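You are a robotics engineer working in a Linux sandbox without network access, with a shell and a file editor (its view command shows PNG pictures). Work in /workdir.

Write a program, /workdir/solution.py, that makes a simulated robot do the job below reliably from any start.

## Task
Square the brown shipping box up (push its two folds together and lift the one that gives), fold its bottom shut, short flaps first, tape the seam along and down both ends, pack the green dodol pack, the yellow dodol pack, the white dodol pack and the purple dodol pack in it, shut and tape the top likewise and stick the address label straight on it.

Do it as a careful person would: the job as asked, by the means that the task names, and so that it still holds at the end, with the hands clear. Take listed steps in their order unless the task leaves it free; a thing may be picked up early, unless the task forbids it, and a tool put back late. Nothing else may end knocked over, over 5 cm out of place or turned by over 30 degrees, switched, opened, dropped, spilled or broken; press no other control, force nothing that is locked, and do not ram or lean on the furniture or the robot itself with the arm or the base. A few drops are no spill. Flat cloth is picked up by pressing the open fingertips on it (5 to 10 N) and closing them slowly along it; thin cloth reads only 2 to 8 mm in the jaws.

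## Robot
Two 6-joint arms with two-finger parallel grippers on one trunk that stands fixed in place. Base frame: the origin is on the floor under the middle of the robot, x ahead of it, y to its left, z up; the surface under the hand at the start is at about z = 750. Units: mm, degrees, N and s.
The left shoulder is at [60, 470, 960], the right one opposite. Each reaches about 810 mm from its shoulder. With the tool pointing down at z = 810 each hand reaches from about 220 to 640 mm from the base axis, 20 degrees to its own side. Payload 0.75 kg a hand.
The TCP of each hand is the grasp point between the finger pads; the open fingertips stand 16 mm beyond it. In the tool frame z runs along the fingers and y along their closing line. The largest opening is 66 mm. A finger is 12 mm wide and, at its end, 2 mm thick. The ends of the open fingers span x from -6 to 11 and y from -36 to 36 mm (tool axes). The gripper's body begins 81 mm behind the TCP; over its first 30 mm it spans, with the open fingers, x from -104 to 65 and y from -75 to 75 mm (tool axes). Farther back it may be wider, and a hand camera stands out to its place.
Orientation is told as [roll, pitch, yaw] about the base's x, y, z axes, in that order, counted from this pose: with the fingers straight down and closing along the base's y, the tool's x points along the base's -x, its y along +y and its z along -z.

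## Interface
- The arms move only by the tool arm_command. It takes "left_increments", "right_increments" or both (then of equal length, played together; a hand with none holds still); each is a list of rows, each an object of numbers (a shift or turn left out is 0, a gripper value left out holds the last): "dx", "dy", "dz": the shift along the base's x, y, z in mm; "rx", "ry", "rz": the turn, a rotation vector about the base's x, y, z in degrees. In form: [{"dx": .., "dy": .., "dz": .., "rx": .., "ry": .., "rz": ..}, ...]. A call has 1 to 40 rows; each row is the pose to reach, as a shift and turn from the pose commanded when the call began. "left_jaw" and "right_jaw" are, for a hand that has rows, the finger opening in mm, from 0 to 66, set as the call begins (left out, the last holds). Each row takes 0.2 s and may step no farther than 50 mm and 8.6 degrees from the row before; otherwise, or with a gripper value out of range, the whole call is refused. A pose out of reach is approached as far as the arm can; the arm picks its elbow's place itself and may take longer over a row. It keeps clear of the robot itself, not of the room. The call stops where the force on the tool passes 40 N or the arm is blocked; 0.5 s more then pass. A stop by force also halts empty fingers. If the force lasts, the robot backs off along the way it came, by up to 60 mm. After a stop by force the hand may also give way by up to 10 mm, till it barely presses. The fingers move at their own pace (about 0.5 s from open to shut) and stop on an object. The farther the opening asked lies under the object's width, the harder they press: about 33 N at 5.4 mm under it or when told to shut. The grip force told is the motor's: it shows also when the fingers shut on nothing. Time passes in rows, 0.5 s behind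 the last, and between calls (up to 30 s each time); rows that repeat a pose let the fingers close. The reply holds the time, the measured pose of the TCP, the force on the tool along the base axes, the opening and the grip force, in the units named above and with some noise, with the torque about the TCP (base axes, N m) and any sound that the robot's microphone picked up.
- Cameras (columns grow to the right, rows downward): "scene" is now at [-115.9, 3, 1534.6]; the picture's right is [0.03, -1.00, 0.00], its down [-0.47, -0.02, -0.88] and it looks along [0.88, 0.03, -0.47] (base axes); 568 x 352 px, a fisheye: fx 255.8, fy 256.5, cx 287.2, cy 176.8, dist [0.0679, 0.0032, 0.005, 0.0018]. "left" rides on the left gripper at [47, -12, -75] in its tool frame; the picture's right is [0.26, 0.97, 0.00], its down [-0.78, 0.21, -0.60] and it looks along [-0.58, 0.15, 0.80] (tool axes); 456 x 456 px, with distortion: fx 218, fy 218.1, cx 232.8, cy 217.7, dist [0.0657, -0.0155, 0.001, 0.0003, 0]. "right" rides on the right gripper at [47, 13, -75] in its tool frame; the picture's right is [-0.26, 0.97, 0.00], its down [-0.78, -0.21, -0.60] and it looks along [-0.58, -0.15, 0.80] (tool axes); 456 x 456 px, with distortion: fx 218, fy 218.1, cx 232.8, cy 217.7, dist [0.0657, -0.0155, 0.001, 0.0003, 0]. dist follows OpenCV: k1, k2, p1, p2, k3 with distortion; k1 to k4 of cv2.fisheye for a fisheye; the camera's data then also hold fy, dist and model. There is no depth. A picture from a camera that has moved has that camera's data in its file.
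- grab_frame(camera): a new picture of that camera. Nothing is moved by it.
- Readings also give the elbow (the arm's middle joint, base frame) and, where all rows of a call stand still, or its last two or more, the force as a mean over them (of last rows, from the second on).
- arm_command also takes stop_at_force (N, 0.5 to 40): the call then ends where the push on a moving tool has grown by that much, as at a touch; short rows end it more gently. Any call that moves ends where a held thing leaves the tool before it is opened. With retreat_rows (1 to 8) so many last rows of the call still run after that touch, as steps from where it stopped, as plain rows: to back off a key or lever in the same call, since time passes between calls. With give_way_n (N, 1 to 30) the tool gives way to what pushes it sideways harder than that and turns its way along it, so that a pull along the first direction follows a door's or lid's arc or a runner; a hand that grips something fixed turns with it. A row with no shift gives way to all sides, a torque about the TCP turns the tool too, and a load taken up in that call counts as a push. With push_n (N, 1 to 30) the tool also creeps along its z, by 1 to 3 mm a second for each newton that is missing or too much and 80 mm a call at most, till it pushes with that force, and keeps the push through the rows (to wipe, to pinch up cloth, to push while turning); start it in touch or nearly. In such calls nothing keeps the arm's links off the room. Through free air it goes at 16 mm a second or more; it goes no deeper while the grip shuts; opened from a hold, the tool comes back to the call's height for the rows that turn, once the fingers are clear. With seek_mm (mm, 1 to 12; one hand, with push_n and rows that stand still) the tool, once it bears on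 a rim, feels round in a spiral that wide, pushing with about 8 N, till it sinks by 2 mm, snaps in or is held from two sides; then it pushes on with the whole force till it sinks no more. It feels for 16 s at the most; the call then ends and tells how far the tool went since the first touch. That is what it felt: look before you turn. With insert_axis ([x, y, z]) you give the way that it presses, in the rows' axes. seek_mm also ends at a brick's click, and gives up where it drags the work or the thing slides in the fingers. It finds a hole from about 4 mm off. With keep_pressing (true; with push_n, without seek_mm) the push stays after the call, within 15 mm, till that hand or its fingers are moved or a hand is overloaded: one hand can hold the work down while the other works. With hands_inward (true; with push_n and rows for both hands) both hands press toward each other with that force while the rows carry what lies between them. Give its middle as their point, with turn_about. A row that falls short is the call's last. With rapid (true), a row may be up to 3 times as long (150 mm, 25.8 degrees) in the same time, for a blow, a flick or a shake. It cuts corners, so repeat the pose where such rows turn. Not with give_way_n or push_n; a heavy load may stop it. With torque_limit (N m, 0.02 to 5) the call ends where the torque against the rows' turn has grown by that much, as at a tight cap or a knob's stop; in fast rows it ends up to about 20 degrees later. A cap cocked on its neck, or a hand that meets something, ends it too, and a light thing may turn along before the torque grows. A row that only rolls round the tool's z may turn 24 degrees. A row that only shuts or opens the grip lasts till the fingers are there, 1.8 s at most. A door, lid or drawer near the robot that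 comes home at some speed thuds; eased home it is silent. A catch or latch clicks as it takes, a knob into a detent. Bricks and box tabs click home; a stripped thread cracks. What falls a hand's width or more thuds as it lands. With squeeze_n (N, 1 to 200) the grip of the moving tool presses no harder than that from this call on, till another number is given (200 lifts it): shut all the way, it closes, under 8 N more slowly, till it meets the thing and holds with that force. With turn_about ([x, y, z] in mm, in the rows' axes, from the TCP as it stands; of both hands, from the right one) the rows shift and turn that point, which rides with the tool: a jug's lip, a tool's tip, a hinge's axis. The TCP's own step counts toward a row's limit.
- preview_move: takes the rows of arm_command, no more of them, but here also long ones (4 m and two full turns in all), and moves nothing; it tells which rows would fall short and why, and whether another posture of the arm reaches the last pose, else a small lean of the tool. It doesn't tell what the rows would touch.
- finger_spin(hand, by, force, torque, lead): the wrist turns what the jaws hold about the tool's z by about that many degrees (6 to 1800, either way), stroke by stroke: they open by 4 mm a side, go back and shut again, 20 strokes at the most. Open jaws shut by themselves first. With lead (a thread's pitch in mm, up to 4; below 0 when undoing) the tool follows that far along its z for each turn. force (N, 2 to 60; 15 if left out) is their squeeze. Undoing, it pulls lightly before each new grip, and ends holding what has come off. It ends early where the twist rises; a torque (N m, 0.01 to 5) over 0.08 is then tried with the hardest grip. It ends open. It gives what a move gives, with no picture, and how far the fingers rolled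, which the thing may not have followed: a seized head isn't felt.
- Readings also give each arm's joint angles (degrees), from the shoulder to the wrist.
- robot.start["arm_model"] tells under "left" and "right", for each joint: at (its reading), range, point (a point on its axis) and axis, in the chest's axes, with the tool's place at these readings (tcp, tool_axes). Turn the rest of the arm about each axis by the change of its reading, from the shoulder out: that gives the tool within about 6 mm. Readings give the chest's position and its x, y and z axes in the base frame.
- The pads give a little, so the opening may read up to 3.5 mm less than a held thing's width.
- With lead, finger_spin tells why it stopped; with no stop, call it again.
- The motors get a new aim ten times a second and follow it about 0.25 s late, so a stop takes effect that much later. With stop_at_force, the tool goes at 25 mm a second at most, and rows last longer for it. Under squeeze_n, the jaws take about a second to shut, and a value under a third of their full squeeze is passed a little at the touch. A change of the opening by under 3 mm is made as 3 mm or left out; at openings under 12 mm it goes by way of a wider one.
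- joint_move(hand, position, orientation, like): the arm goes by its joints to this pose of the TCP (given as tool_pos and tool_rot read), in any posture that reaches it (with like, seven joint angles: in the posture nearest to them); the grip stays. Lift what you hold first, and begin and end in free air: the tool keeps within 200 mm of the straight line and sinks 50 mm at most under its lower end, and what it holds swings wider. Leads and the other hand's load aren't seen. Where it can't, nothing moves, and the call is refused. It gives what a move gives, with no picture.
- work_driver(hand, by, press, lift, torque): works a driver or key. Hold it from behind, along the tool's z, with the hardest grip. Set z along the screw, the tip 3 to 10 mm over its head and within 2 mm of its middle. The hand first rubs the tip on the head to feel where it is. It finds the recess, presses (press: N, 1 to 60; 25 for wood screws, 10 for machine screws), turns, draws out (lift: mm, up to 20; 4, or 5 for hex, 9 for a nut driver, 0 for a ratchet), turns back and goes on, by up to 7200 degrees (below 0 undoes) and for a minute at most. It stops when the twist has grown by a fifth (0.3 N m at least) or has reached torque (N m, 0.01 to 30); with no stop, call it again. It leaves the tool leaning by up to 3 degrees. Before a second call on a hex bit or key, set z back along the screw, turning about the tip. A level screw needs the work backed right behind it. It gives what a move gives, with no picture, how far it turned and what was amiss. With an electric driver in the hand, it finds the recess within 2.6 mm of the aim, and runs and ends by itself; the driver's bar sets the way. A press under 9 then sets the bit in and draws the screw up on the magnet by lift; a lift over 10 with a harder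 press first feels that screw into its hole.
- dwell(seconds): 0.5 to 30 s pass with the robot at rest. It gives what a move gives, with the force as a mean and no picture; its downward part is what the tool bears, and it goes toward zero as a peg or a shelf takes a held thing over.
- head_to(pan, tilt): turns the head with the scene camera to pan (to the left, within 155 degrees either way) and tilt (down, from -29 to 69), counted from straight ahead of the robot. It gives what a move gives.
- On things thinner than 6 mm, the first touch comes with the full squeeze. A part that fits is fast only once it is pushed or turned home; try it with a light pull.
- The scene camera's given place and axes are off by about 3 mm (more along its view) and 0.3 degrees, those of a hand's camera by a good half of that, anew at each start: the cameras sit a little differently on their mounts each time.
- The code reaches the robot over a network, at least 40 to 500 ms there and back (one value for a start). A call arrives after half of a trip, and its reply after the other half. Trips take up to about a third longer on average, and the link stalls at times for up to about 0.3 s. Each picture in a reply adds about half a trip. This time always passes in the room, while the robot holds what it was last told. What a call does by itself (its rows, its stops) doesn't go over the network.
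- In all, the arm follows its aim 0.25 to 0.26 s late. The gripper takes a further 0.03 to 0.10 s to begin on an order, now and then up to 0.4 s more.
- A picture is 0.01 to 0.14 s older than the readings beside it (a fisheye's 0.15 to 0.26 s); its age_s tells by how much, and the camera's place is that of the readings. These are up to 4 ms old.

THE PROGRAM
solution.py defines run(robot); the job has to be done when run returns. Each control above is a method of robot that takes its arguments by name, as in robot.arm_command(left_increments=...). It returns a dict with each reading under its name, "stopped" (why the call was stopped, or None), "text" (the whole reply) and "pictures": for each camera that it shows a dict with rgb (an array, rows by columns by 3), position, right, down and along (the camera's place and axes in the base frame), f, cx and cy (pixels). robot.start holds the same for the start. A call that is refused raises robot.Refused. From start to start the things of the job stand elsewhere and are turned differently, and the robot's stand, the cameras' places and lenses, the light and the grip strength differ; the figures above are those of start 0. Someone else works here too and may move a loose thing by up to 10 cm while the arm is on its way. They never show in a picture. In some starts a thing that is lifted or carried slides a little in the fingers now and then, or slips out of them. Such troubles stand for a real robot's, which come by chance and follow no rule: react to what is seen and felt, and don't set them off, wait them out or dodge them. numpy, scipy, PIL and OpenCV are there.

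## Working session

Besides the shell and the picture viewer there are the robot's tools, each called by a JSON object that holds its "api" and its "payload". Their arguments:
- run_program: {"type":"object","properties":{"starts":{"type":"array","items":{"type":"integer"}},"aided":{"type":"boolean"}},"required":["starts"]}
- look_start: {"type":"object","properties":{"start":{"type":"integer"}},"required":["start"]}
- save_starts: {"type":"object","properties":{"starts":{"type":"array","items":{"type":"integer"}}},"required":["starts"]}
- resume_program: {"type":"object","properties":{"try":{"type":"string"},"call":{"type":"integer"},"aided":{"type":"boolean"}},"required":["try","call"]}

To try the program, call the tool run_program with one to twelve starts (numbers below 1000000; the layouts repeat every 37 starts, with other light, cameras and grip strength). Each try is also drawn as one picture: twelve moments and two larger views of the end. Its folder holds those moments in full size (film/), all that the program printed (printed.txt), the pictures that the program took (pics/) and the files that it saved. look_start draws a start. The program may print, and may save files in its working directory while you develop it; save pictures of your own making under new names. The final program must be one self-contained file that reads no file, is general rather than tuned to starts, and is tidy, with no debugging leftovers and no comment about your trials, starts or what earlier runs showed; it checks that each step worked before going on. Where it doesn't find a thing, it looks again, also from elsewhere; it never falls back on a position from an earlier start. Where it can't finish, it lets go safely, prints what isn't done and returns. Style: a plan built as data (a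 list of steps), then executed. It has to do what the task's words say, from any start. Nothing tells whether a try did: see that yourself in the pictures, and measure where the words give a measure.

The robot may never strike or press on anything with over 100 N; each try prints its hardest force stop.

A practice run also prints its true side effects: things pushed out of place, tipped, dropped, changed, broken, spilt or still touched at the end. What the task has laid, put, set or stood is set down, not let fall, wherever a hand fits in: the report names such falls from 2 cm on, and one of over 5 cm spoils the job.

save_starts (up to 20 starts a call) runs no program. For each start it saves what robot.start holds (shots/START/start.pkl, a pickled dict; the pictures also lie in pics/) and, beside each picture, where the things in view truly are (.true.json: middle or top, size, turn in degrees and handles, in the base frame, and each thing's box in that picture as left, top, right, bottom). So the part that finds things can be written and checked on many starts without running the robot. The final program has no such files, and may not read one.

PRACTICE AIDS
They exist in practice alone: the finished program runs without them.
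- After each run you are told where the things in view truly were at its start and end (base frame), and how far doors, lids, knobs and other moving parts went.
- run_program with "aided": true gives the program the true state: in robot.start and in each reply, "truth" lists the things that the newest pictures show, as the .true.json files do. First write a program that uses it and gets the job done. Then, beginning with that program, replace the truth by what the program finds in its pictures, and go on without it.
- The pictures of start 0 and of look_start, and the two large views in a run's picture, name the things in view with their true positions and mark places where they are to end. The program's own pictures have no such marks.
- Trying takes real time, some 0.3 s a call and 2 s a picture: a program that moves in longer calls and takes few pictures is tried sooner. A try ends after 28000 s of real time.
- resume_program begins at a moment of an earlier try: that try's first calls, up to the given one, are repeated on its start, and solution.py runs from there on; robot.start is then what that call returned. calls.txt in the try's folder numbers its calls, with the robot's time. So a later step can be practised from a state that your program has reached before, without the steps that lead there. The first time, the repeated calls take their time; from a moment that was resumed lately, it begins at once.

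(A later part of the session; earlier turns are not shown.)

```bash
cd /workdir; cat prog/30_* prog/50_*
```

```text
# ---------------------------------------------------------------- moving soft arms accurately

SAG = vec(1.0, 0.19, 0.10, 0.7, 0.4, 1.5)
FRICTION = vec(0.19, 0.62, 0.25, 0.24, 0.33, 0.30)
FRICTION_PER_LOAD = vec(0, 0.07, 0.11, 0, 0, 0)
ROW_KEYS = ("dx", "dy", "dz", "rx", "ry", "rz")
REST, WORKING = vec(-10, -15, 85, 0, 95, 0), vec(35, 20, 85, 0, 75, 35)
NO_LOAD = (0.0, np.zeros(3))
WIDE_OPEN = 66.0


class Arm(Chain):
    """One arm: its calibration, what it holds, what it was last told and the joint angles it truly has."""

    def __init__(self, hand, reply):
        super().__init__(hand)
        self.nominal, self.offsets, self.mount = Chain(hand), np.zeros(6), np.eye(4)
        self.holds, self.in_hand, self.held, self.load = None, np.eye(4), None, NO_LOAD
        self.push, self.tip = np.zeros(3), TIP
        self.heading, self.bias = np.zeros(6), np.zeros((2, 6))
        self.read(reply)
        self.told, self.aim_q = self.read_T, self.q

    def read(self, reply):
        R = Rotation.from_euler("xyz", reply[self.hand + "_tool_rot"], degrees=True).as_matrix()
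        self.read_T = pose(R @ TOOL_DOWN, reply[self.hand + "_tool_pos"])
        self.read_q = self.solve_reading(self.read_T, np.delete(np.array(reply[self.hand + "_joint angles"], float), 2))
        self.opening = reply[self.hand + "_gripper_width"]

    def solve_reading(self, T, joints):
        q = self.nominal.nearest(T, joints)
        return q if q is not None and np.abs(q - joints).max() < 1.5 else joints

    def adjust(self, offsets, shift, mount):
        """Sets the calibration. The readings are about right in the middle of the work space, but for `shift`."""
        self.aim_q = self.aim_q + offsets - self.offsets
        self.offsets, self.mount = offsets, mount
        drift = self.nominal.tool(WORKING + offsets)[:3, 3] - self.nominal.tool(WORKING)[:3, 3]
        self.shoulder = self.nominal.shoulder - drift + shift

    @property
    def q(self):
        return self.read_q + self.offsets

    @property
    def T(self):
        return self.tool(self.q)

    @property
    def aim(self):
        return self.tool(self.aim_q)

    def solids(self, q=None):
        T, elbow, wrist = self.forward(self.q if q is None else q)
        return hand_solids(self.opening).at(T) + link(elbow, wrist, 32) + link(self.shoulder, elbow, 36)

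    def points(self):
        """Points of the hand and of what it holds, in the tool's frame."""
        return np.r_[hand_points(self.opening), self.held.points() if self.held else np.zeros((0, 3))]

    def hold(self, name, in_hand=None):
        """Notes what the hand holds, if anything, and its pose in the tool's frame."""
        self.holds, self.in_hand, self.held, self.load = name, in_hand, None, NO_LOAD
        if name:
            self.held = SHAPES[name].at(in_hand)
            self.load = (MASSES.get(name, 0.0), self.held.middles[0])

    def best_path(self, paths, points, obstacles, needed):
        """The path that keeps best clear of obstacles, limits and a straight wrist, and its first posture; or None."""
        found = []
        for rank, path in enumerate(paths):
            for course in self.courses(whole(path)):
                ease = min(15, *map(joint_margin, course)) + min(20, *(abs(q[4]) for q in course))
                found.append((ease - rank - np.abs(course[0] - self.aim_q).sum() / 50, path, course))
        best = (-math.inf, None)
        for ease, path, course in sorted(found, key=lambda option: -option[0]):
            if ease + 20 > best[0]:
                room = self.clearance(course, points, obstacles, needed)
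                if room >= needed and ease + min(room, 20) > best[0]:
                    best = (ease + min(room, 20), (path, course[0]))
        return best[1]

    def order(self, q, push):
        """The pose to tell the robot so that the joints come to rest at q, sag and friction allowed for."""
        self.heading = np.clip(self.heading + 2.5 * (q - self.aim_q), -1, 1)
        self.aim_q, self.push = q, push
        torques = self.torques(q, self.load, push, self.tip)
        told = q - self.offsets - SAG * torques + self.heading * (FRICTION + FRICTION_PER_LOAD * np.abs(torques))
        told += (self.bias[0] * (1 - self.heading) + self.bias[1] * (1 + self.heading)) / 2
        return self.nominal.tool(np.clip(told, JOINT_LOW - (0, 0, 3, 0, 0, 0) + 0.5, JOINT_HIGH - 0.5))

    def ways_out(self, q, obstacles, margin):
        """Straight moves from a posture into free air that come no nearer to anything; the shortest first."""
        T, points = self.tool(q), self.points()
        nearest = self.clearance([q], points, obstacles)
        found = [[]] if nearest >= margin else []
        home = unit((self.shoulder - T[:3, 3]) * (1, 1, 0))
        for back, up, homeward in ((0, 50, 0), (50, 0, 0), (0, 0, 60), (40, 60, 0), (0, 120, 0), (110, 0, 0),
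                                   (0, 100, 70), (0, 200, 0), (0, 180, 140)):
            course = self.follow(along([T, shifted(backed(T, back), UP * up + home * homeward)], 15), q)
            if (course and self.clearance(course[-1:], points, obstacles) >= margin
                    and self.clearance(course, points, obstacles) >= min(nearest, margin) - 2):
                found.append(course)
        return found

    def free_course(self, goal, obstacles, margin):
        """Joint angles that lead to a posture clear of the obstacles, or None."""
        start, points, rng = self.aim_q, self.points(), np.random.default_rng(0)
        outs, ins = self.ways_out(start, obstacles, margin), self.ways_out(goal, obstacles, margin)
        pairs = sorted(itertools.product(range(len(outs)), range(len(ins))), key=sum)
        tries = [(i, j, None) for i, j in pairs[:12]] + [(i, j, REST) for i, j in pairs[:6]]
        tries += [(i, j, None) for i, j in pairs[12:]]
        tries += [(*pairs[rng.integers(len(pairs))], (start + goal) / 2 + rng.normal((-10, -15, 0, 0, 0, 0), 25))
                  for _ in range(150 if pairs else 0)]
        for i, j, via in tries:
            if via is not None and joint_margin(via) < 3:
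                continue
            stops = [([start] + outs[i])[-1]] + ([] if via is None else [via]) + [([goal] + ins[j])[-1]]
            middle = [q for a, b in zip(stops, stops[1:]) for q in joint_line(a, b)]
            if self.clearance(middle[1::2] + middle[::2], points, obstacles, margin - 1) >= margin - 1:
                return outs[i] + middle + ([goal] + ins[j])[-2::-1]
        return None


def joint_line(a, b):
    """Closely spaced joint angles from one posture to another."""
    turn = np.abs(b - a)
    steps = max(turn @ vec(11, 10, 8, 3.5, 3.5, 1.5) / 45, turn[3:].sum() / 9, 1)
    return list(np.linspace(a, b, math.ceil(steps) + 1)[1:])


class Body:
    """Both arms, moved in true coordinates."""

    def __init__(self, robot):
        self.robot, self.reply = robot, robot.start
        self.arms = {hand: Arm(hand, robot.start) for hand in SIDE}
        self.sounds = []

    def __getitem__(self, hand):
        return self.arms[hand]

    def call(self, name, **arguments):
        try:
            self.reply = getattr(self.robot, name)(**arguments)
        except self.robot.Refused as refusal:
            raise Failed(f"the robot refused a move: {refusal}") from None
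        for arm in self.arms.values():
            arm.read(self.reply)
        self.sounds += [line for line in self.reply["text"].split("\n") if "heard" in line]
        return self.reply["stopped"]

    def wait(self, seconds):
        for left in np.arange(seconds, 0, -30.0):
            self.call("dwell", seconds=min(left, 30))

    def send(self, told, jaws=None, **options):
        """Plays told poses. After a stop the arms take their place as their aim, and the move counts as failed."""
        rows = spaced({h: self[h].told for h in told}, told, 48, 8.3)
        for k in range(0, len(next(iter(rows.values()))), 40):
            arguments = dict(options, **{h + "_jaw": float(opening) for h, opening in (jaws or {}).items()})
            for hand, places in rows.items():
                A, poses = self[hand].told, [T for T, _ in places[k:k + 40]]
                arguments[hand + "_increments"] = [
                    dict(zip(ROW_KEYS, map(float, np.r_[B[:3, 3] - A[:3, 3], rotvec(B[:3, :3] @ A[:3, :3].T)])))
                    for B in poses]
                self[hand].told = poses[-1]
            stopped = self.call("arm_command", **arguments)
            stopped = stopped or next(iter(re.findall(r"the arm would meet [^;]*|out of reach", self.reply["text"])[-1:]), None)
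            if stopped:
                for hand in rows:
                    self.swing(hand, self[hand].q)
                raise Failed(f"a move was stopped: {stopped}")

    def go(self, paths, jaws=None, step=36.0, turn=7.0, hold=0, **options):
        """Moves one or both hands along straight lines through the given places."""
        rows = spaced({h: (self[h].aim, self[h].push) for h in paths}, paths, step, turn)
        rows = {h: places + places[-1:] * hold for h, places in rows.items()}
        solved = {h: self[h].follow([T for T, _ in places], self[h].aim_q, 1) for h, places in rows.items()}
        for hand, course in solved.items():
            if course is None:
                raise Failed(f"the {hand} hand cannot follow a path to {rows[hand][-1][0][:3, 3].round()}")
        self.send({h: [self[h].order(q, push) for q, (_, push) in zip(solved[h], rows[h])] for h in rows},
                  jaws, **options)

    def play(self, paths, *legs, **options):
        """Moves one or both hands along these legs of their paths."""
        self.go({hand: [place for leg in legs for place in path[leg]] for hand, path in paths.items()}, **options)

    def expect(self, hands, tolerance, trouble):
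        """Checks that hands in touch with something got where they were sent."""
        if any(gap(self[hand].T, self[hand].aim)[0] > tolerance for hand in hands):
            raise Failed(trouble)

    def grip(self, hand, opening, squeeze=200):
        self.send({hand: [self[hand].told] * 2}, {hand: opening}, squeeze_n=squeeze)
        return self[hand].opening

    def swing(self, hand, q):
        """Goes by the joints; this also makes the told pose known exactly."""
        arm = self[hand]
        arm.aim_q = arm.q
        arm.told = arm.order(q, np.zeros(3))
        angles = Rotation.from_matrix(arm.told[:3, :3] @ TOOL_DOWN).as_euler("xyz", degrees=True)
        return self.call("joint_move", hand=hand, position=arm.told[:3, 3].tolist(), orientation=angles.tolist(),
                         like=np.insert(q, 2, 0).tolist())

    def travel(self, hand, goal, obstacles):
        """Takes a hand through free air to a posture."""
        arm, other = self[hand], self[OTHER[hand]]
        obstacles = obstacles + other.solids().grown(8) + (other.held.at(other.T) if other.held else NOTHING)
        for margin in (25, 12):
            course = arm.free_course(goal, obstacles, margin)
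            if course:
                break
        else:
            raise Failed(f"no free way for the {hand} hand to {arm.tool(goal)[:3, 3].round()}")
        # Rows cannot lead through a straight wrist, so that part goes by the joints, a few steps at a time.
        straight = [min(abs(a[4]), abs(b[4])) < 9 or a[4] * b[4] < 0 for a, b in zip([arm.aim_q] + course, course)]
        for by_joints, part in itertools.groupby(zip(straight, course), key=lambda pair: pair[0]):
            part = [q for _, q in part]
            if not by_joints:
                self.send({hand: [arm.order(q, np.zeros(3)) for q in part]})
            elif any(self.swing(hand, q) for q in part[::-4][::-1]):
                self.swing(hand, arm.q)
                raise Failed(f"the {hand} hand was stopped on its way")
        self.settle(hand)

    def settle(self, *hands):
        """After a move in free air: learns from what error remains, for the moves to come."""
        for hand in hands:
            arm = self[hand]
            if gap(arm.T, arm.aim)[0] > 14 or np.abs(arm.aim_q - arm.q).max() > 25:
                self.swing(hand, arm.q)
                raise Failed(f"the {hand} hand did not get to its place")
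            arm.bias += 0.5 * np.clip(arm.aim_q - arm.q, -0.5, 0.5) * [arm.heading < -0.8, arm.heading > 0.8]


# ---------------------------------------------------------------- what the robot knows of the bench

WHOLE_BENCH, WHOLE_DECK, BENCH_DEPTH = (vec(490, -150, BENCH_Z), 560.0), (vec(0, 0, DECK_Z), 360.0), 460.0
MAP_PITCH = 3.0
BENCH_MAP = np.stack(np.meshgrid(np.arange(180, 740, MAP_PITCH), np.arange(-750, 500, MAP_PITCH), BENCH_Z,
                                 indexing="ij"), -1)[:, :, 0]
HEAD = {"pan": -12, "tilt": 52}
YAWS = dict({colour: np.arange(0, 180, 15) for colour in PACK_COLOURS},
            feeder=np.arange(-60, 61, 12), gun=np.arange(-180, 180, 12))


class World(Body):
    """The robot with its cameras, and where it last saw the things."""

    def __init__(self, robot):
        super().__init__(robot)
        start = {camera: View(picture) for camera, picture in robot.start["pictures"].items()}
        self.gains = {camera: view.gains for camera, view in start.items()}
        self.in_tool = {hand: inv(self[hand].read_T) @ start[hand].T for hand in SIDE}
        self.head_mount = np.eye(4)
        self.box, self.box_may_be, self.places, self.shapes = None, [], {}, dict(SHAPES)
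        self.near_edge, self.bare, self.walls, self.station = None, None, STAND, None

    @property
    def room(self):
        return self.walls + BENCH

    @property
    def bounds(self):
        """The room for work in which the fingertips may touch the bench."""
        return self.walls + BENCH.grown(-12)

    def look(self, camera):
        view = View(self.robot.grab_frame(camera=camera)["pictures"][camera], self.gains[camera])
        self.gains[camera], view.camera, view.given = view.gains, camera, view.T
        if camera in SIDE:
            view.read_q = self[camera].solve_reading(view.given @ inv(self.in_tool[camera]), self[camera].read_q)
        self.place_camera(view)
        view.hidden = (view.covered(self["left"].solids() + self["right"].solids()) > 0.1).astype(np.float32)
        return view

    def place_camera(self, view):
        if view.camera in SIDE:
            arm = self[view.camera]
            view.T = arm.tool(view.read_q + arm.offsets) @ self.in_tool[arm.hand] @ arm.mount
        else:
            view.T = view.given @ self.head_mount

    def things(self, *but):
        """The solids of all things that stand on the bench, but for the named ones."""
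        solids = self.box.solids() if self.box and "box" not in but else NOTHING
        for name, place in self.places.items():
            if name not in but + (self["left"].holds, self["right"].holds):
                solids = solids + self.shapes[name].at(place)
        return solids

    def go_to(self, hand, goal):
        arm, other = self[hand], self[OTHER[hand]]
        if arm.clearance([goal], arm.points(), other.solids()) < 6:
            if other.push.any() or other.holds:
                raise Failed("the hands are in each other's way")
            self.rest(other.hand)
        self.travel(hand, goal, self.things() + self.room)

    def rest(self, *hands):
        for hand in hands:
            if np.abs(self[hand].aim_q - REST).max() > 5:
                self.go_to(hand, REST)

    def viewpoint(self, hand, target, distance):
        """The nearest posture from which a hand's camera looks down on a point."""
        arm, found = self[hand], []
        home, obstacles = arm.shoulder - target, self.things() + self.room + self[OTHER[hand]].solids()
        for tilt, aside, roll in itertools.product((25, 40, 55), (0, -50, 50), (0, 60, -60, 120, -120, 180)):
            eye = target + lean(atan(home[1], home[0]) + aside, 180 - tilt) * distance
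            for q in arm.postures(camera_pose(arm, eye, target, roll)):
                if joint_margin(q) > 6 and arm.clearance([q], arm.points(), obstacles) > 26:
                    found.append((tilt + np.abs(q - arm.q).sum() / 8, q))
        if not found:
            raise Failed(f"the {hand} camera cannot get a view of {target.round()}")
        return min(found, key=lambda pair: pair[0])[1]

    def viewings(self, near, views):
        """The given pictures; then one with the free arms out of the way; then one from a hand."""
        yield views or [self.look("scene")]
        free = [hand for hand in SIDE if not self[hand].push.any()]
        self.rest(*free)
        yield [self.look("scene")]
        for hand in sorted(free, key=lambda h: norm(self[h].shoulder - near))[:1]:
            self.go_to(hand, self.viewpoint(hand, near, 380))
            yield [self.look(hand)]

    def seek(self, name, guesses, views):
        """Finds a thing near its last place, else anywhere. A guess is a shape, its last place and likely yaws.

        Gives the number of the guess that fits best, the place and the pictures that show it.
        """
        last = guesses[0][1]
        anywhere = [WHOLE_BENCH] + [WHOLE_DECK] * (name in PACK_COLOURS)
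        areas = anywhere if last is None else [None]
        for views in self.viewings(WHOLE_BENCH[0] if last is None else last[:3, 3], views):
            for area in areas:
                found = [locate(views, shape, *(area or (place[:3, 3], 130.0)), yaws, self.things(name), self.room)
                         for shape, place, yaws in guesses]
                best = int(np.argmax([score for score, _ in found]))
                if found[best][0]:
                    return best, found[best][1], views
            areas = [None] * (last is not None) + anywhere
        raise Failed(f"cannot find the {name}")

    def find(self, name, *views):
        self.places[name] = self.seek(name, [(self.shapes[name], self.places.get(name), YAWS[name])], views)[1]
        return self.places[name]

    def find_box(self, *views, like=()):
        """Finds the box as it was last, or like one of the given ones, and measures its loose creases."""
        boxes = list(like) or [self.box]
        guesses = [(box.shape(), box.place, yaw_of(box.place) + np.arange(-45, 46, 9)) for box in boxes]
        best, place, views = self.seek("box", guesses, views)
        box = boxes[best]

        def shaped(numbers):
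            return box.but(place=slid(place, numbers), square=numbers[3], flaps=numbers[4:])

        loose = np.r_[box.stance != "upright" and box.square > 5 and box.flaps.min() < 70,
                      (box.flaps < 70) & (box.stance != "lying")]
        numbers, _ = fit_edges(views, lambda p: shaped(p).solids(), np.r_[0, 0, 0, box.square, box.flaps],
                               np.r_[10, 10, 5, 0.01 + loose * vec(5, 8, 8, 8, 8)], self.things("box") + self.room,
                               (6, 4, 2, 1.5))
        self.box = shaped(numbers)
        return self.box

    def find_in_hand(self, hand, *views):
        """Measures how a held thing has slid and pivoted between the fingers."""
        arm = self[hand]
        numbers, counts = fit_edges(views, lambda p: arm.held.at(arm.T @ small_move(p)), np.zeros(6),
                                    (1.5, 8, 1.5, 5, 1, 5), self.things() + self.room, (16, 8, 4, 2))
        expected, fitting = counts.sum(0)
        if fitting < max(10, 0.3 * expected):
            raise Failed(f"cannot see how the {arm.holds} lies in the hand")
        arm.hold(arm.holds, small_move(numbers) @ arm.in_hand)

    def handy(self, paths, opening, name):
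        """A hand that has room and reach for one of these paths."""
        for needed, hand in itertools.product((15, 4), ("right", "left")):
            if self[hand].best_path(paths, hand_points(opening), self.things(name) + self.bounds, needed):
                return hand
        raise Failed(f"neither hand has room and reach at the {name}")

    def approach(self, hand, paths, opening=None, but="box", also=NOTHING):
        """Takes a hand to the start of the best path, unless it is near there; gives the path and whether it moved."""
        arm = self[hand]
        points = hand_points(arm.opening if opening is None else opening)
        found = arm.best_path(paths, points, self.things(but) + self.bounds + also, 1)
        if not found:
            raise Failed(f"the {hand} hand has no room or no reach at the {but}")
        path, q = found
        if opening is not None and abs(arm.opening - opening) > 2:
            self.grip(hand, opening)
        far = gap(arm.aim, arm.tool(q))[0] > 18 or np.abs(q - arm.aim_q).max() > 25
        if far:
            self.go_to(hand, q)
        return path, far

    def reach(self, name, paths_for, openings):
        """Approaches a thing with one or both hands and looks again from there, till it stays where it was."""
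        for looks in range(5):
            found = {hand: self.approach(hand, paths_for(hand), opening, name) for hand, opening in openings.items()}
            if looks and not any(far for _, far in found.values()):
                return {hand: path for hand, (path, _) in found.items()}
            views = [self.look(hand) for hand in openings]
            if name == "box":
                self.find_box(self.look("scene"), *views)
            else:
                self.find(name, *views)
        raise Failed(f"cannot keep track of the {name}")

    def find_bench(self, view):
        """Maps where the bench is bare, or bears one of the known things, and finds its near edge."""
        known = cv2.dilate(view.covered(self.things()), np.ones((5, 5)))
        blue, known = (sample(image, view.project(BENCH_MAP)) > 0.5 for image in (view.likeness("bench"), known))
        if blue.mean() < 0.1:
            raise Failed("cannot see the bench")
        x, y = BENCH_MAP[..., 0], BENCH_MAP[..., 1]
        self.near_edge, left_edge = x[blue.mean(1) > 0.25].min(), y[:, blue.mean(0) > 0.2].max()
        bare = cv2.medianBlur(np.uint8(blue | known), 5) * (x > self.near_edge) * (y < left_edge)
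        self.bare = cv2.distanceTransform(bare, cv2.DIST_L2, 5) * MAP_PITCH
        self.walls = STAND + block("wall", (self.near_edge + BENCH_DEPTH, -1500, 700), (1200, 900, 1100))

    def bare_round(self, points):
        """How far round each point the bench is free of unknown things."""
        return sample(self.bare, (points - BENCH_MAP[0, 0])[..., 1::-1] / MAP_PITCH)


def survey(world):
    """Takes the arms out of the way and finds all things."""
    world.call("head_to", **HEAD)
    for hand in SIDE:
        world.swing(hand, world[hand].q)
        world.travel(hand, REST, world.room + block("unknown", (220, -900, 700), (800, 600, 840)))
    view = world.look("scene")
    world.find_bench(view)
    box = Box("lying", None, square=2.0)
    world.box = box.but(place=world.seek("box", [(box.shape(), None, np.arange(-135, -44, 9))], [view])[1])
    for name in ("feeder", "gun", "green", "purple", "yellow", "white"):
        world.find(name, view)


def calibration_postures(world, arm, count):
    """Postures as unlike each other as can be from which a hand's camera sees the flat box."""
    rng, found, target = np.random.default_rng(1), [], world.box.place[:3, 3]
    obstacles, points = world.things() + world.room, hand_points(WIDE_OPEN)
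    for _ in range(1500):
        eye = rng.uniform((200, -120, 950), (600, 420, 1200)) * (1, SIDE[arm.hand], 1)
        if 290 < norm(eye - target) < 600 and unit(eye - target)[2] > 0.5:
            found += [q for q in arm.postures(camera_pose(arm, eye, target, rng.uniform(-180, 180)))[:1]
                      if joint_margin(q) > 8 and q[4] > 20 and abs(q[3]) < 110
                      and arm.clearance([q], points, obstacles) > 55]
    chosen = found[:1]
    while 0 < len(chosen) < count:
        chosen.append(max(found, key=lambda q: min(norm((q - c) * (2, 2, 2, 1, 1.5, 0.5)) for c in chosen)))
    return sorted(chosen, key=lambda q: q[5])


def fit_calibration(world, views):
    """Fits the arms' errors, the cameras' mounts and the things' places to the outlines in all pictures."""
    shapes = [world.box.shape()] + [world.shapes[name] for name in world.places]
    places = [world.box.place] + list(world.places.values())
    arm_spread = [1, 1, 1, 1.5, 1.5, 1.5] + [2.5] * 3 + [0.17, 0.17, 0.17, 1.7, 1.7, 3.5]
    spread = np.r_[0.3, 0.3, 0.3, 3, 3, 6, arm_spread * 2, [10, 10, 2] * len(places)]

    def cameras(numbers):
        world.head_mount = small_move(numbers[:6])
        for arm, own in zip(world.arms.values(), numbers[6:36].reshape(2, -1)):
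            arm.adjust(own[:6], own[6:9], small_move(own[9:]))
        for view in views:
            world.place_camera(view)

    def moved(numbers):
        return [slid(place, own) for place, own in zip(places, numbers[36:].reshape(-1, 3))]

    def model(numbers):
        return sum((shape.at(place) for shape, place in zip(shapes, moved(numbers))), NOTHING)

    numbers, _ = fit_edges(views, lambda p: shapes[0].at(moved(p)[0]), np.zeros(39), spread[:39],
                           world.things("box") + BENCH, (40, 20, 10, 5), cameras)
    numbers, counts = fit_edges(views, model, np.zeros(len(spread)), spread, BENCH, (6, 3, 1.5), cameras,
                                np.r_[numbers, np.tile(numbers[36:], len(places) - 1)])
    world.box.place, *others = moved(numbers)
    world.places = dict(zip(world.places, others))
    return counts[:, 1] / np.maximum(counts[:, 0], 1)


def calibrate(world):
    """Measures how far the arms and cameras truly lie from their readings."""
    world.rest(*SIDE)
    views = [world.look("scene")]
    world.find_box(*views)
    for hand in SIDE:
        for q in calibration_postures(world, world[hand], 8):
            world.go_to(hand, q)
            views.append(world.look(hand))
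        world.rest(hand)
    views.append(world.look("scene"))
    fits = fit_calibration(world, views)
    if np.sort(fits)[2] < 0.5 or min(fits[0], fits[-1]) < 0.6:
        raise Failed("the pictures of the flat box do not agree")
    world.find_bench(views[-1])
```

```bash
cd /workdir; cat prog/60_*
```

```text
# ---------------------------------------------------------------- the hands' paths
# Where there is a choice, a list of paths is given.

def sliding(place, goal, spots, force):
    """Two fingertips press on a thing at one of these spots and draw it over the bench."""
    paths = []
    for spot, (tilt, bearing), side in itertools.product(spots, ((0, 0), (20, -90), (20, 90), (30, -40), (30, 40)), (1, -1)):
        start = touching(tool_axes(lean(bearing, tilt), side * lean(bearing + 90, 90)), apply(place, spot), TIP)
        end = goal @ inv(place) @ start
        push = 2 * unit(end[:3, 3] - start[:3, 3] + 1e-6) - force * UP
        paths.append(dict(come=[raised(start, 45), raised(start, 6)], press=[(start, push * UP)],
                          draw=[(blend(start, end, 0.1), push), (end, push)], leave=[end, raised(end, 45)]))
    return paths


def folds(angle, tip):
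    """The left and the right fold of the lying box that is opened by `angle` and has its left fold tipped up."""
    half = (LENGTH * cos(tip) + WIDTH * cos(angle - tip)) / 2
    return vec(-half, 0, BOARD + LENGTH * sin(tip)), vec(half, 0, BOARD + WIDTH * sin(angle - tip))


def loosening(box, hand, opening):
    """A fingertip pushes on each fold of the flat box, and the right fold, which gives, is lifted.

    Only a push at the height of the creases has leverage; `opening` sets that height for the finger off the bench.
    """
    s = SIDE[hand]

    def path(turn, side):
        def at(angle, force=0.0, off=0.0, down=0.0, lift=0.0):
            left, right = folds(angle, 0)
            inward = s * unit(right - left)
            fold = (left if s > 0 else right) - X * (left[0] + (LENGTH + WIDTH) / 2)
            if angle < 3 or s > 0:
                fold[2] = (opening + 4) * sin(32)
            R = tool_axes(lean(90 - 90 * s + turn, 32), -side * lean(90 - 90 * s + turn, 90))
            T = touching(R, fold - s * off * X + lift * UP, TIP - side * (opening / 2 + 2) * Y)
            return box.place @ T, box.place[:3, :3] @ (force * inward - (down + 2 * (force > 0 < s)) * UP)

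        lift = [at(angle, np.interp(angle, (10, 35), (9, 4))) for angle in (6, 12, 20, 30, 40, 48)]
        return dict(come=[at(2, off=14, lift=50), at(2, off=14, lift=12)],
                    push=[at(2, off=12), at(2, off=10, down=2), at(2, down=2), at(2, 9, down=1)], lift=lift,
                    lower=lift[::-1] + [at(2, 4), at(2), at(2, off=14, lift=5), at(2, off=14, lift=50)],
                    leave=[at(40, 2), at(30), at(24, off=12), at(24, off=25, lift=50)])

    return [path(turn, side) for turn in (0, -15, 15) for side in (1, -1)]


def squaring(box, shift, hand):
    """The hands push the two folds together and lift them, well past square, as the creases spring back.

    Meanwhile the box goes to the left by `shift`.
    """
    def path(turn, flatter, camera_in):
        def at(angle, tip, squeeze, share=1.0, lift=0.0):
            left, right = folds(angle, tip)
            slack = (unit(right - left) if squeeze >= 0 else X) * (min(angle / 23, 3) - squeeze)
            if hand == "left":
                tilt = np.interp(angle, (0, 70, 112, 140), (30, 45, 45, 38 + flatter))
                T = touching(tool_axes(lean(turn, tilt), -lean(turn, 90)), left + UP - slack, (3, -3, 12))
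            else:
                tilt = np.interp(angle, (0, 70, 112, 140), (12, -3, -3, 20)) + flatter + 6 * (not camera_in)
                T = touching(tool_axes(lean(180, tilt), Y if camera_in else -Y), right + 2.5 * UP + slack,
                             (14.5 if camera_in else -9, 0, 5))
            return box.place @ shifted(T, (-share * shift, 0, lift))

        start = box.square
        overbend = [at(angle, angle - 86, 8) for angle in np.linspace(112, 142, 5)]
        return dict(come=[at(start, 0, -12, 0, 60), at(start, 0, -12, 0, 15)],
                    grip=[at(start, 0, -12, 0), at(start, 0, 8, 0)],
                    lift=[at(start + t * (112 - start), 26 * t, 8, t) for t in np.linspace(0, 1, 13)[1:]],
                    overbend=overbend, ease=overbend[::-1] + [at(102, 13, 4), at(94, 4, 0)],
                    leave=[at(94, 2, -20), at(94, 2, -25, lift=60)])

    if hand == "left":
        return [path(turn, flatter, True) for turn in (0, -15, 15) for flatter in (0, 12)]
    return [path(0, flatter, camera_in) for camera_in in (True, False) for flatter in (0, 12)]


def standing_up(box, goal):
    """The upper bottom flap of the lying box is pinched, and the box swung up to stand on its top flaps."""
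    half = HALF_HEIGHT[0] + FLAP

    def carried(pitch, share, lift):
        height = half * sin(pitch) + (WIDTH / 2 + BOARD) * cos(pitch) + lift
        return raised(blend(box.place, goal, share), height) @ pose(rot(X, -pitch))

    paths = []
    for slant, side in itertools.product((24, 10, 35), (1, -1)):
        hold = pose(tool_axes(lean(90 + slant, 90), side * UP),
                    (WIDTH / 2 * cos(box.square), 22 - half, WIDTH / 2 * sin(box.square) + BOARD / 2))
        grasp, end = box.middle @ inv(pose(box.frame[:3, :3])) @ hold, carried(90, 1, 0) @ hold
        paths.append(dict(come=[pitched(grasp, apply(grasp, TIP) - 55 * box.place[:3, 1], 10)], grasp=[grasp],
                          lift=[raised(grasp, 30)],
                          carry=[carried(90 * t, t, 30) @ hold for t in np.linspace(0, 1, 8)[1:]], put=[end],
                          leave=[raised(end, 55)]))
    return paths


def on_flap(wall, angle, radius, sideways=0.0):
    """In the lid's frame: a point on the outside of an upper flap, and the direction that pushes the flap shut."""
    out = OUTWARD[wall]
    hinge = out * (WIDTH, LENGTH)[wall % 2] / 2 + UP * (HALF_HEIGHT[wall] - HALF_HEIGHT[0] - BOARD)
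    face = out * cos(angle) + UP * sin(angle)
    return hinge + radius * (UP * cos(angle) - out * sin(angle)) + BOARD * face + sideways * (X, Y)[wall % 2], -face


def turning(box, goal):
    """A long flap of the standing box is pinched, and the box lifted a little and set down anew."""
    paths = []
    for wall, slant, side, half_turn in itertools.product((RIGHT, LEFT), (0, 20, -20), (1, -1), (0, 180)):
        point, inward = on_flap(wall, box.flaps[wall], FLAP - 16)
        down = cross(X, inward) * np.sign(cross(inward, X)[2])
        grasp = box.lid @ pose(tool_axes(down * cos(slant) + X * sin(slant), side * inward), point + inward * BOARD / 2)
        hold, end = inv(box.place) @ grasp, goal @ pose(rot(UP, half_turn))
        if abs(wrap(yaw_of(end) - yaw_of(box.place))) < 120:
            paths.append(dict(come=[raised(grasp, 60)], grasp=[grasp], lift=[raised(grasp, 20)],
                              carry=[raised(blend(box.place, end, t) @ hold, 20) for t in (0.25, 0.5, 0.75, 1)],
                              put=[end @ hold], leave=[raised(end @ hold, 55)]))
    return paths


def folding(box, wall, angle, radius, tilt, force=0.0, off=0.0, sideways=0.0, camera_out=True):
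    """Fingertips side by side push on a flap, leaning toward the box's middle by `tilt`."""
    point, inward = on_flap(wall, angle, radius, sideways)
    R = tool_axes(-OUTWARD[wall] * sin(tilt) - UP * cos(tilt), cross(OUTWARD[wall], UP) * (1 if camera_out else -1))
    return box.lid @ touching(R, point - inward * (off + 7.5 * abs(R[:, 0] @ inward)), TIP), box.lid[:3, :3] @ inward * force


def overbending(box, hand):
    """A short flap of the empty box is bent far in, so that it stays level afterwards."""
    wall = NEAR if hand == "left" else FAR

    def at(angle, force=0.0, off=0.0):
        tilt = np.interp(angle, (0, 70, 90, 130, 152), (50, 30, 25, 15, 10 if hand == "left" else 4))
        return folding(box, wall, angle, np.interp(angle, (0, 70, 150), (55, 54, 56)), tilt, force, off,
                       camera_out=hand == "left")

    start = min(box.flaps[wall], 0) - 5
    return [dict(come=[raised(at(start, off=25)[0], 50), at(start, off=25)],
                 fold=[at(a, a / 45) for a in np.linspace(start, 153, 12)],
                 leave=[at(130, off=3), at(110, off=6), at(85, off=10), raised(at(85, off=10)[0], 110)])]


def pressing(box, hand, point, tilt, turn=0.0, roll=0.0, finger=0, force=0.0, camera_out=True):
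    """Open fingertips press on the lid; `finger` is 1 to place the far one at the point, 0 for their middle."""
    s, side = SIDE[hand], 1 if camera_out else -1
    R = rot(UP, turn) @ rot(Y, roll) @ tool_axes(lean(-90 * s, tilt), side * s * X)
    return box.lid @ touching(R, point, TIP + side * vec(7.5, 34 * s * finger, 0)), -force * UP


def straddling(box, tilt=35, turn=62, roll=0, force=0.0, height=0.0):
    """The left hand with its far fingertip on the left flap; turned by 62 degrees it has one on each flap."""
    return pressing(box, "left", (-11, 31, height), tilt, turn, roll, 1, force)


def holding_seam(box):
    """The left hand holds both long flaps down, makes way for the gun, and then steadies the box behind it."""
    def behind(height, force=0.0):
        return pressing(box, "left", (45, 8, height), 50, 25, force=force)

    return dict(over=[straddling(box, height=50), straddling(box, height=10)],
                hold=[straddling(box, force=26 if box.stance == "upright" else 17)],
                leave=[straddling(box), straddling(box, height=15), pressing(box, "left", (10, 90, 40), 50, 30)],
                steady=[behind(25), behind(0), behind(0, 20)], free=[behind(0), behind(30), behind(70)])


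def shutting_long(box, hand):
    """A long flap is pushed shut. While the right hand holds its flap, the left one swings a finger over the seam."""
    wall = LEFT if hand == "left" else RIGHT
    start, packed = min(box.flaps[wall], 0), box.stance == "upright"

    def path(first_tilt, last_tilt, holding_tilt, camera_out):
        def at(angle, off=0.0):
            return folding(box, wall, angle, np.interp(angle, (35, 80), (66 if packed else 50, 55)),
                           np.interp(angle, (0, 90), (first_tilt, last_tilt)), max(angle, 0) * (off == 0) / 8.5,
                           off, np.interp(angle, (50, 90), (0 if packed else -45, -45)), camera_out)

        legs = dict(come=[raised(at(start, 25)[0], 60), at(start, 25)], fold=[at(a) for a in np.linspace(start, 90, 9)])
        if hand == "left":
            return dict(legs, swing=[straddling(box, *turned, 7) for turned in ((45, 0, 8), (40, 30, 10), (35, 60, 10))],
                        hold=holding_seam(box)["hold"])
        hold = pressing(box, hand, (-45, -38 if holding_tilt > 50 else -48, 0), holding_tilt, force=12, camera_out=camera_out)
        return dict(legs, hold=[hold], leave=[hold[0], backed(raised(hold[0], 6), 10), backed(raised(hold[0], 30), 70)])

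    options = [path(60, 45, 55, True), path(45, 45, 48, True)]
    return options + ([path(42, 38, 40, False)] if hand == "right" else [])


def shutting_short(box, hand):
    """The short flaps of the packed box: the right hand folds the far one, then holds both under its fingertips."""
    if hand == "left":
        def near(angle, force=0.0, off=0.0):
            return folding(box, NEAR, angle, 55, 48, force, off, 25, camera_out=False)

        start = min(box.flaps[NEAR], 0)
        return [dict(come=[raised(near(start, off=25)[0], 60), near(start, off=25)],
                     fold=[near(a, a / 15) for a in np.linspace(start, 100, 8)],
                     leave=[near(90, off=10), near(60, off=30), raised(near(0, off=25)[0], 60)])]

    def path(turn):
        def far(angle, radius=58, force=0.0, off=0.0):
            point, inward = on_flap(FAR, angle, radius, -50 + 33 * sin(turn))
            return (box.lid @ touching(tool_axes(-UP, lean(turn, 90)), point - inward * off, TIP + 33 * Y),
                    box.lid[:3, :3] @ inward * force)

        start = min(box.flaps[FAR], 0)
        return dict(come=[raised(far(start, off=17)[0], 60), far(start, off=17)],
                    fold=[far(a, force=a / 13) for a in np.linspace(start, 90, 8)], span=[far(90, 77, 10, -2.5)],
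                    press=[far(90, 77, 20, -11)], leave=[far(90, 77, off=7), far(90, 77, off=105)])

    return [path(turn) for turn in (0, 8, 15)]


def flaring(box, hand):
    """The long flaps are bent outward from within, to make room for the hand."""
    s = SIDE[hand]

    def path(turn):
        def at(across, height):
            R = rot(UP, turn) @ tool_axes(lean(-90 * s, 20), -s * X)
            return box.lid @ touching(R, (-45, s * (across - 20 * abs(sin(turn))), height), (0, 0, 16))

        return dict(come=[at(55, 115)], enter=[at(50, 95), at(50, 53)], bend=[at(80, 43), at(103, 29)],
                    leave=[at(70, 67), at(80, 120)])

    return [path(turn) for turn in (0, 10, -10, 20, -20)]


def flipping(box, landing, hand):
    """Two opposite corners are clasped between open fingers, and the box is rolled over about that diagonal."""
    s, corner = SIDE[hand], vec(LENGTH / 2 + BOARD, -WIDTH / 2 - BOARD, 0)
    diagonal, bearing = unit(corner), 45 - 90 * s

    def at(frame, pitch, off=0.0, force=0.0):
        inward = lean(bearing, 90)
        R = tool_axes(lean(bearing, 90 - pitch), cross(inward, UP))
        depth = WIDE_OPEN / 2 - off - 7.5 * abs(sin(pitch))
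        return frame @ touching(R, inward * depth - s * corner, TIP), frame[:3, :3] @ diagonal * s * force

    def aloft(roll, height, yaw=-50):
        return level(392, -50, height, yaw) @ pose(rot(diagonal, roll))

    start = raised(box.middle, -17)
    end = raised(Box("upright", landing).middle, 18) @ pose(rot(X, 180))
    return [dict(come=[at(raised(start, 70), pitch, 55), at(start, pitch, 55), at(start, pitch, 12)],
                 clasp=[at(start, pitch), at(start, pitch, force=9)], lift=[at(raised(start, 48), pitch, force=9)],
                 rise=[at(aloft(0, 960, -47), pitch, force=9), at(aloft(0, 1010), 0, force=9)],
                 roll=[at(aloft(roll, 1010), 0, force=9) for roll in range(15, 181, 15)],
                 lower=[at(raised(blend(aloft(180, end[2, 3]), end, 0.5), 100), -40, force=9),
                        at(raised(end, 20), -45, force=9)],
                 put=[at(raised(end, -4), -45, force=9)],
                 leave=[at(end, -45), at(end, -45, 50), at(raised(end, 120), -45, 60)]) for pitch in (45, 55, 30)]


# The gun's handle is gripped with the hand leaning toward the roll, so that the handle's end bears on the hand.
GUN_GRASP = pose(tool_axes(lean(0, 36), -Y), (-52, -18, 25))


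def taking_gun(place):
    return [dict(come=[raised(T, 75)], grasp=[T], lift=[raised(T, 25), raised(T, 75)])
            for askew in (0, 5, -5, 10, -10) for T in [place @ pose(rot(UP, askew) @ GUN_GRASP[:3, :3], GUN_GRASP[:3, 3])]]


def putting_gun(place, in_hand):
    return [dict(come=[raised(T, 75)], lower=[raised(T, 25)], put=[raised(T, -3)], leave=[raised(T, 75)])
            for turn in (0, 5, -5, 10, -10) for T in [slid(place, (0, 0, turn)) @ inv(in_hand)]]


def taping(box, gun):
    """The roller goes up the far wall, along the seam and down the near wall; `gun` is its pose in the hand."""
    end, radius = LENGTH / 2 + BOARD, 10.0

    def at(x, z, tilt, push=(0, 0), y=0):
        R = rot(Y, -tilt) @ np.column_stack([-UP, X, -Y])
        return box.lid @ touching(R, (x, y, z), ROLLER) @ inv(gun), box.lid[:3, :3] @ vec(push[0], 0, push[1])

    wall, low = end + radius, -44 if box.stance == "upright" else -52
    return dict(come=[at(150, 40, 0, y=-130), at(150, -20, 0), at(145, low, 0)],
                up=[at(wall + 6, low, 0), at(wall, low, 0), at(wall, low, 0, (-3, 0)), at(wall, low, 0, (-3, 0)),
                    at(wall, -10, 0, (-3, 0)), at(wall, -2, 0, (-2, 0)), at(125, 8, 0), at(122, 20, 0), at(103, 20, 0)],
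                begin=[at(103, radius, 0), at(103, radius, 0, (0, -8)), at(103, radius, 0, (0, -8)),
                       at(35, radius, 10, (0, -8))],
                along=[at(-40, radius, 36, (0, -9)), at(-80, radius, 46, (0, -9))],
                down=[at(-end, radius, 52, (0, -9))]
                + [at(-end - radius * sin(a), radius * cos(a), 55, (force * sin(a), -force * cos(a)))
                   for a, force in ((30, 6), (60, 4), (90, 3))]
                + [at(-wall, -8, 57, (3.5, 0)), at(-wall, -56, 57, (3.5, 0))],
                cut=[at(-wall, -56, 45, (3, 0)), at(-wall - 2, -56, 35, (3, 0)), at(-150, -56, 35)],
                leave=[at(-160, 20, 20, y=-30), at(-160, 60, 20, y=-160)])


def pack_grasp(tilt, ahead):
    """The tool in the frame of a pack that it grips across its width."""
    return pose(tool_axes(lean(0, tilt), Y), (ahead, 0, 30))


def taking_pack(place, grasp):
    return [dict(come=[backed(T, 70)], grasp=[T], lift=[raised(T, 12), backed(raised(T, 25), 40)])
            for half_turn in (0, 180) for T in [place @ pose(rot(UP, half_turn)) @ grasp]]


def putting_pack(place, grasp):
    return [dict(come=[backed(raised(T, 25), 40)], enter=[raised(T, 12)], put=[raised(T, -2)], leave=[backed(T, 70)])
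            for half_turn in (0, 180) for T in [place @ pose(rot(UP, half_turn)) @ grasp]]


# Where the packs go in the box: along the seam, the layer, and how the hand leans and grips for that place.
SLOTS = dict(zip(PACK_COLOURS, ((58, 0, 25, -15), (-35, 0, 10, 15), (58, 1, 25, -15), (-35, 1, 10, 15))))


def slot_place(box, name):
    return box.middle @ pose(None, (SLOTS[name][0], 0, SLOTS[name][1] * PACK_SIZE[2] - HALF_HEIGHT[1] + 1.5))


def packing(box, name, grasp):
    """A held pack is lowered into its place between the flaps."""
    end = slot_place(box, name) @ grasp
    over = box.lid @ pose(tool_axes(lean(0, 25), Y), (-35, 0, 130))
    way = [blend(over, end, 0.5)] if SLOTS[name][0] > 0 else [raised(end, box.lid[2, 3] + 60 - end[2, 3])]
    return [dict(come=[over], enter=way + [backed(end, 12)], put=[raised(end, -2)],
                 leave=[backed(end, 12)] + way + [over])]


LABEL_SPOT, LABEL_DABS = pose(None, (0, 36, 0)), (30, 12, -6, -22, -38, 40)
LABEL_DROOP = pose(None, (-33, 0, 0)) @ pose(rot(Y, 8)) @ pose(None, (33, 0, 0))


def label_grasp(slant, side):
    """The tool in the frame of the label that it pinches by its near end."""
    return touching(tool_axes(lean(slant, 90), side * UP), (-33, 0, 0), TIP)


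def pitched(T, point, pitch):
    """A tool pose pointed down by `pitch` more, with its fingertips at `point`."""
    return touching(rot(cross(UP, T[:3, 2]), pitch) @ T[:3, :3], point, TIP)


def taking_label(feeder, grasp):
    """The label is pinched where it stands out from the feeder, and peeled off."""
    T = feeder @ LABEL_ON_FEEDER @ grasp
    tip, ahead = apply(T, TIP), T[:3, 2]
    return dict(come=[pitched(T, tip - 52 * ahead + 18 * UP, 20)], grasp=[pitched(T, tip, 20)],
                peel=[pitched(T, tip + 25 * UP, 10), pitched(T, tip - 22 * ahead + 90 * UP, 10)])


def laying_label(box, grasp):
    """The label is laid on the lid, its far end first."""
    T = box.lid @ LABEL_SPOT @ grasp
    tip, ahead = apply(T, TIP), T[:3, 2]

    def at(forward, height, pitch=27):
        return pitched(T, tip + forward * ahead + height * UP, pitch)

    return dict(come=[at(15, 95, 30), at(15, 60, 30)], lay=[at(15, 44, 30), at(7, 28, 28), at(2, 14), at(0, 5)],
                ease=[at(0, 9)], leave=[at(-22, 9)], away=[at(-65, 45)])


def dabbing(box, spots):
    """Two fingertips press the label down at these places along it."""
    def path(R):
        def at(x, height, force=0.0):
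            return box.lid @ LABEL_SPOT @ touching(R, (x, 0, height), TIP), -force * UP

        return dict(come=[at(spots[0], 60)], press=[at(spots[0], 10), at(spots[0], 0), at(spots[0], 0, 8)],
                    dab=[place for x in spots for place in (at(x, 10), at(x, 0), at(x, 0, 8), at(x, 0, 8), at(x, 10))],
                    leave=[at(spots[-1], 60)])

    return [path(tool_axes(lean(bearing, tilt), side * lean(bearing + 90, 90)))
            for tilt, bearing in ((0, 0), (20, 90), (20, -90), (35, 90), (35, -90)) for side in (1, -1)]
```

```bash
cd /workdir; cat prog/70_* prog/90_*
```

```text
# ---------------------------------------------------------------- making room on the bench

# Places for the box at which both hands can do all their work.
STATIONS = [level(x, y, BENCH_Z, -26) for x, y in ((385, -40), (370, -45), (370, -60), (355, -65), (355, -90))]
FLARED = vec(-20, 0, -20, 0)
PACK_OPENING, PINCH_OPENING, GUN_OPENING, LABEL_OPENING, DAB_OPENING = 61.0, 40.0, 46.0, 24.0, 36.0
GRIP_WIDTHS = dict(dict.fromkeys(PACK_COLOURS, 47.5), gun=22.0)
SQUARING_OPENINGS, SHORT_OPENINGS = {"left": 0.0, "right": WIDE_OPEN}, {"left": 30.0, "right": WIDE_OPEN}
LOOSENING_OPENINGS = [{"left": 0.0, "right": opening} for opening in (13.0, 17.0, 10.0, 15.0)]
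LOOSE, SQUARE = 12.0, 86.5
BOTH_OPEN = dict.fromkeys(SIDE, WIDE_OPEN)


def crosswise(station):
    """Where the box stands with a short flap toward each hand."""
    return level(station[0, 3] - 10, station[1, 3] - 30, BENCH_Z, -90)


def landing(station):
    return level(station[0, 3], station[1, 3] - 45, BENCH_Z, -120)


def swept(points, places):
    """The points near the bench that something passes on its way through these places."""
    cloud = np.concatenate([apply(T, points) for T in along(places, 20, 8)])
    return np.unique(np.round(cloud[cloud[:, 2] < BENCH_Z + 110] / 6) * 6, axis=0)


def box_zone(box, *places):
    return swept(box.shape().points(20), places)


def station_zone(station):
    """What the box and the hands pass, near the bench, from the box's standing up till it is packed."""
    box = Box("bottom up", station)
    return np.concatenate([box_zone(box, crosswise(station), station),
                           box_zone(Box("upright", station), landing(station), station)]
                          + [swept(hand_points(WIDE_OPEN), whole(flipping(box, landing(station), hand)[0]))
                             for hand in SIDE])


def choose_station(world):
    """Picks the first station at which the box, the hands and the gun keep clear of the feeder and the gun's place."""
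    gun = GUN.at(inv(GUN_GRASP)).points()
    for station in STATIONS:
        box = Box("upright", station, flaps=FLARED)
        zone = np.concatenate([station_zone(station), swept(gun, whole(taping(box, inv(GUN_GRASP))))]
                              + [swept(hand_points(WIDE_OPEN), whole(shutting_long(box, hand)[0])) for hand in SIDE])
        if world.things("box", *PACK_COLOURS).clearance(zone) > 22:
            world.station = station
            return
    raise Failed("there is no room on the bench to stand the box up")


def plan_squaring(world):
    """Where the lying box is to be for both hands to reach its folds, and how far it goes left as it is squared."""
    box, fixed = world.box, world.things("box")
    outline, goal = box.shape().points(30), crosswise(world.station)
    moves = [(0, 0, 0)] + list(itertools.product(range(-60, 41, 20), range(-20, 301, 20), [0]))
    for move in sorted(moves, key=lambda m: norm(vec(*m) * (1, 1, 2))):
        start = box.but(place=slid(box.place, move))
        points = apply(start.place, outline)
        if any(move) and (start.place[0, 3] < world.near_edge + 130 or fixed.clearance(points) < 20
                          or world.bare_round(points[points[:, 0] > world.near_edge + 10]).min() <= 0):
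            continue
        # A slide is never exact, so a new place needs room and reach to spare.
        spare = 12 * any(move)

        def possible(hand, paths_for, opening, obstacles=fixed):
            farther = start.but(place=shifted(start.place, spare * unit(start.place[:3, 3] - world[hand].shoulder) * (1, 1, 0)))
            return (any(world[hand].courses(whole(path), 5) for path in paths_for(farther))
                    and world[hand].best_path(paths_for(start), hand_points(opening), obstacles, 8 + spare))

        if box.square < LOOSE and not all(possible(hand, lambda b: loosening(b, hand, opening), opening)
                                          for hand, opening in LOOSENING_OPENINGS[0].items()):
            continue
        for shift in range(0, 126, 25):
            squared = Box("lying", start.place @ pose(None, -shift * X))
            if (all(possible(hand, lambda b: squaring(b, shift, hand), opening)
                    for hand, opening in SQUARING_OPENINGS.items())
                    and fixed.clearance(box_zone(squared, squared.place, goal)) > 12 + spare
                    and world["right"].best_path(standing_up(squared, goal), hand_points(PINCH_OPENING), world.bounds,
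                                                 10 + spare)):
                return start.place, shift
    raise Failed("the hands cannot get at the folds of the box")


def waiting_place(world, hand):
    """A free place on the robot's deck, where a pack can wait while the box needs the bench."""
    for y, x in itertools.product((80, 210), (60, -40)):
        place = level(x, y * SIDE[hand], DECK_Z, -90 * SIDE[hand])
        if world.things().clearance(SHAPES["white"].at(place).points()) > 20:
            return place
    raise Failed("there is no room to put a pack aside")


def plan_taking(world, names, grasps, goal_paths):
    """A pack, a hand and a grasp with which it can be taken and then brought along `goal_paths`; or None."""
    for needed, hand, grasp, name in itertools.product((8, 4), SIDE, grasps, names):
        arm, obstacles = world[hand], world.things(name) + world.bounds
        if (arm.best_path(taking_pack(world.places[name], grasp), hand_points(PACK_OPENING), obstacles, needed)
                and any(arm.courses(whole(path), 6) for path in goal_paths(hand, grasp))):
            return name, hand, grasp
    return None


def freer_place(world, name):
    """A place nearby, with more room round it, to which a pack can be drawn."""
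    place, others, points = world.places[name], world.things(name), SHAPES[name].points()
    goals = [shifted(place, 55 * lean(bearing, 90)) for bearing in (180, 155, 205, 130, 230)]
    goals = [goal for goal in goals if world.bare_round(apply(goal, points)).min() > 10]
    if not goals:
        raise Failed(f"no hand can take the {name} pack")
    return max(goals, key=lambda goal: others.clearance(apply(goal, points), 40))


def plan_labelling(world):
    """Where the shut box is to stand, which hand is to take the label, and with what grasp."""
    feeder, fixed, points = world.places["feeder"], world.things("box"), hand_points(LABEL_OPENING)
    moves = itertools.product(range(-40, 41, 20), range(-160, 1, 20), (0, -12, 12))
    for move in sorted(moves, key=lambda m: norm(vec(*m) * (1, 1, 2))):
        box = world.box.but(place=slid(world.box.place, move)) if any(move) else world.box
        outline = box.solids().points(40)
        if any(move) and (fixed.clearance(outline) < 30 or world.bare_round(outline).min() <= 0):
            continue
        spare = 10 * any(move)
        for slant, hand, side in itertools.product((0, -20, 20), SIDE, (1, -1)):
            arm, helper, grasp = world[hand], world[OTHER[hand]], label_grasp(slant, side)
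            laying = laying_label(box, grasp)
            if (arm.best_path([taking_label(feeder, grasp)], points, box.solids() + world.bounds, 8 + spare)
                    and arm.best_path([laying], points, fixed + world.bounds, 8 + spare)
                    and helper.best_path(dabbing(box, LABEL_DABS[:1]), hand_points(DAB_OPENING),
                                         fixed + hand_solids(LABEL_OPENING).at(laying["ease"][0]), 12)):
                return box.place, hand, grasp
    raise Failed("neither hand can bring the label onto the box")


# ---------------------------------------------------------------- the plan

# Each step is a task and its actions. A step that goes wrong is begun anew, from what the cameras then show.
PLAN = [
    ("find the things", survey),
    ("measure the arms' errors", calibrate, choose_station),
    ("put the packs aside", put_aside),
    ("square the box up", loosen, square_up),
    ("stand the box bottom up", stand_up),
    ("open the bottom wide", open_wide),
    ("fold the bottom's short flaps", fold_short_flaps),
    ("shut and tape the bottom", shut_bottom, tape),
    ("turn the box over", turn_over),
    ("open the top wide", open_wide),
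    *[(f"pack the {name} pack", functools.partial(pack, name=name)) for name in PACK_COLOURS],
    ("shut and tape the top", shut_top, tape),
    ("stick the label on", stick_label),
]
ATTEMPTS = 5


def carry_out(world, task, actions):
    """Tries a step till it has worked; tells whether it has."""
    world.box_may_be = []
    for attempt in range(ATTEMPTS):
        try:
            if attempt:
                take_stock(world)
            for action in actions:
                action(world)
            return True
        except Failed as trouble:
            print(f"Trying to {task}: {trouble}.")
    return False


def run(robot):
    world = World(robot)
    for number, (task, *actions) in enumerate(PLAN):
        if not carry_out(world, task, actions):
            with contextlib.suppress(Failed):
                let_go(world)
            print("Not done:", "; ".join(task for task, *_ in PLAN[number:]))
            return
    print("The box is packed, taped and labelled.")
```

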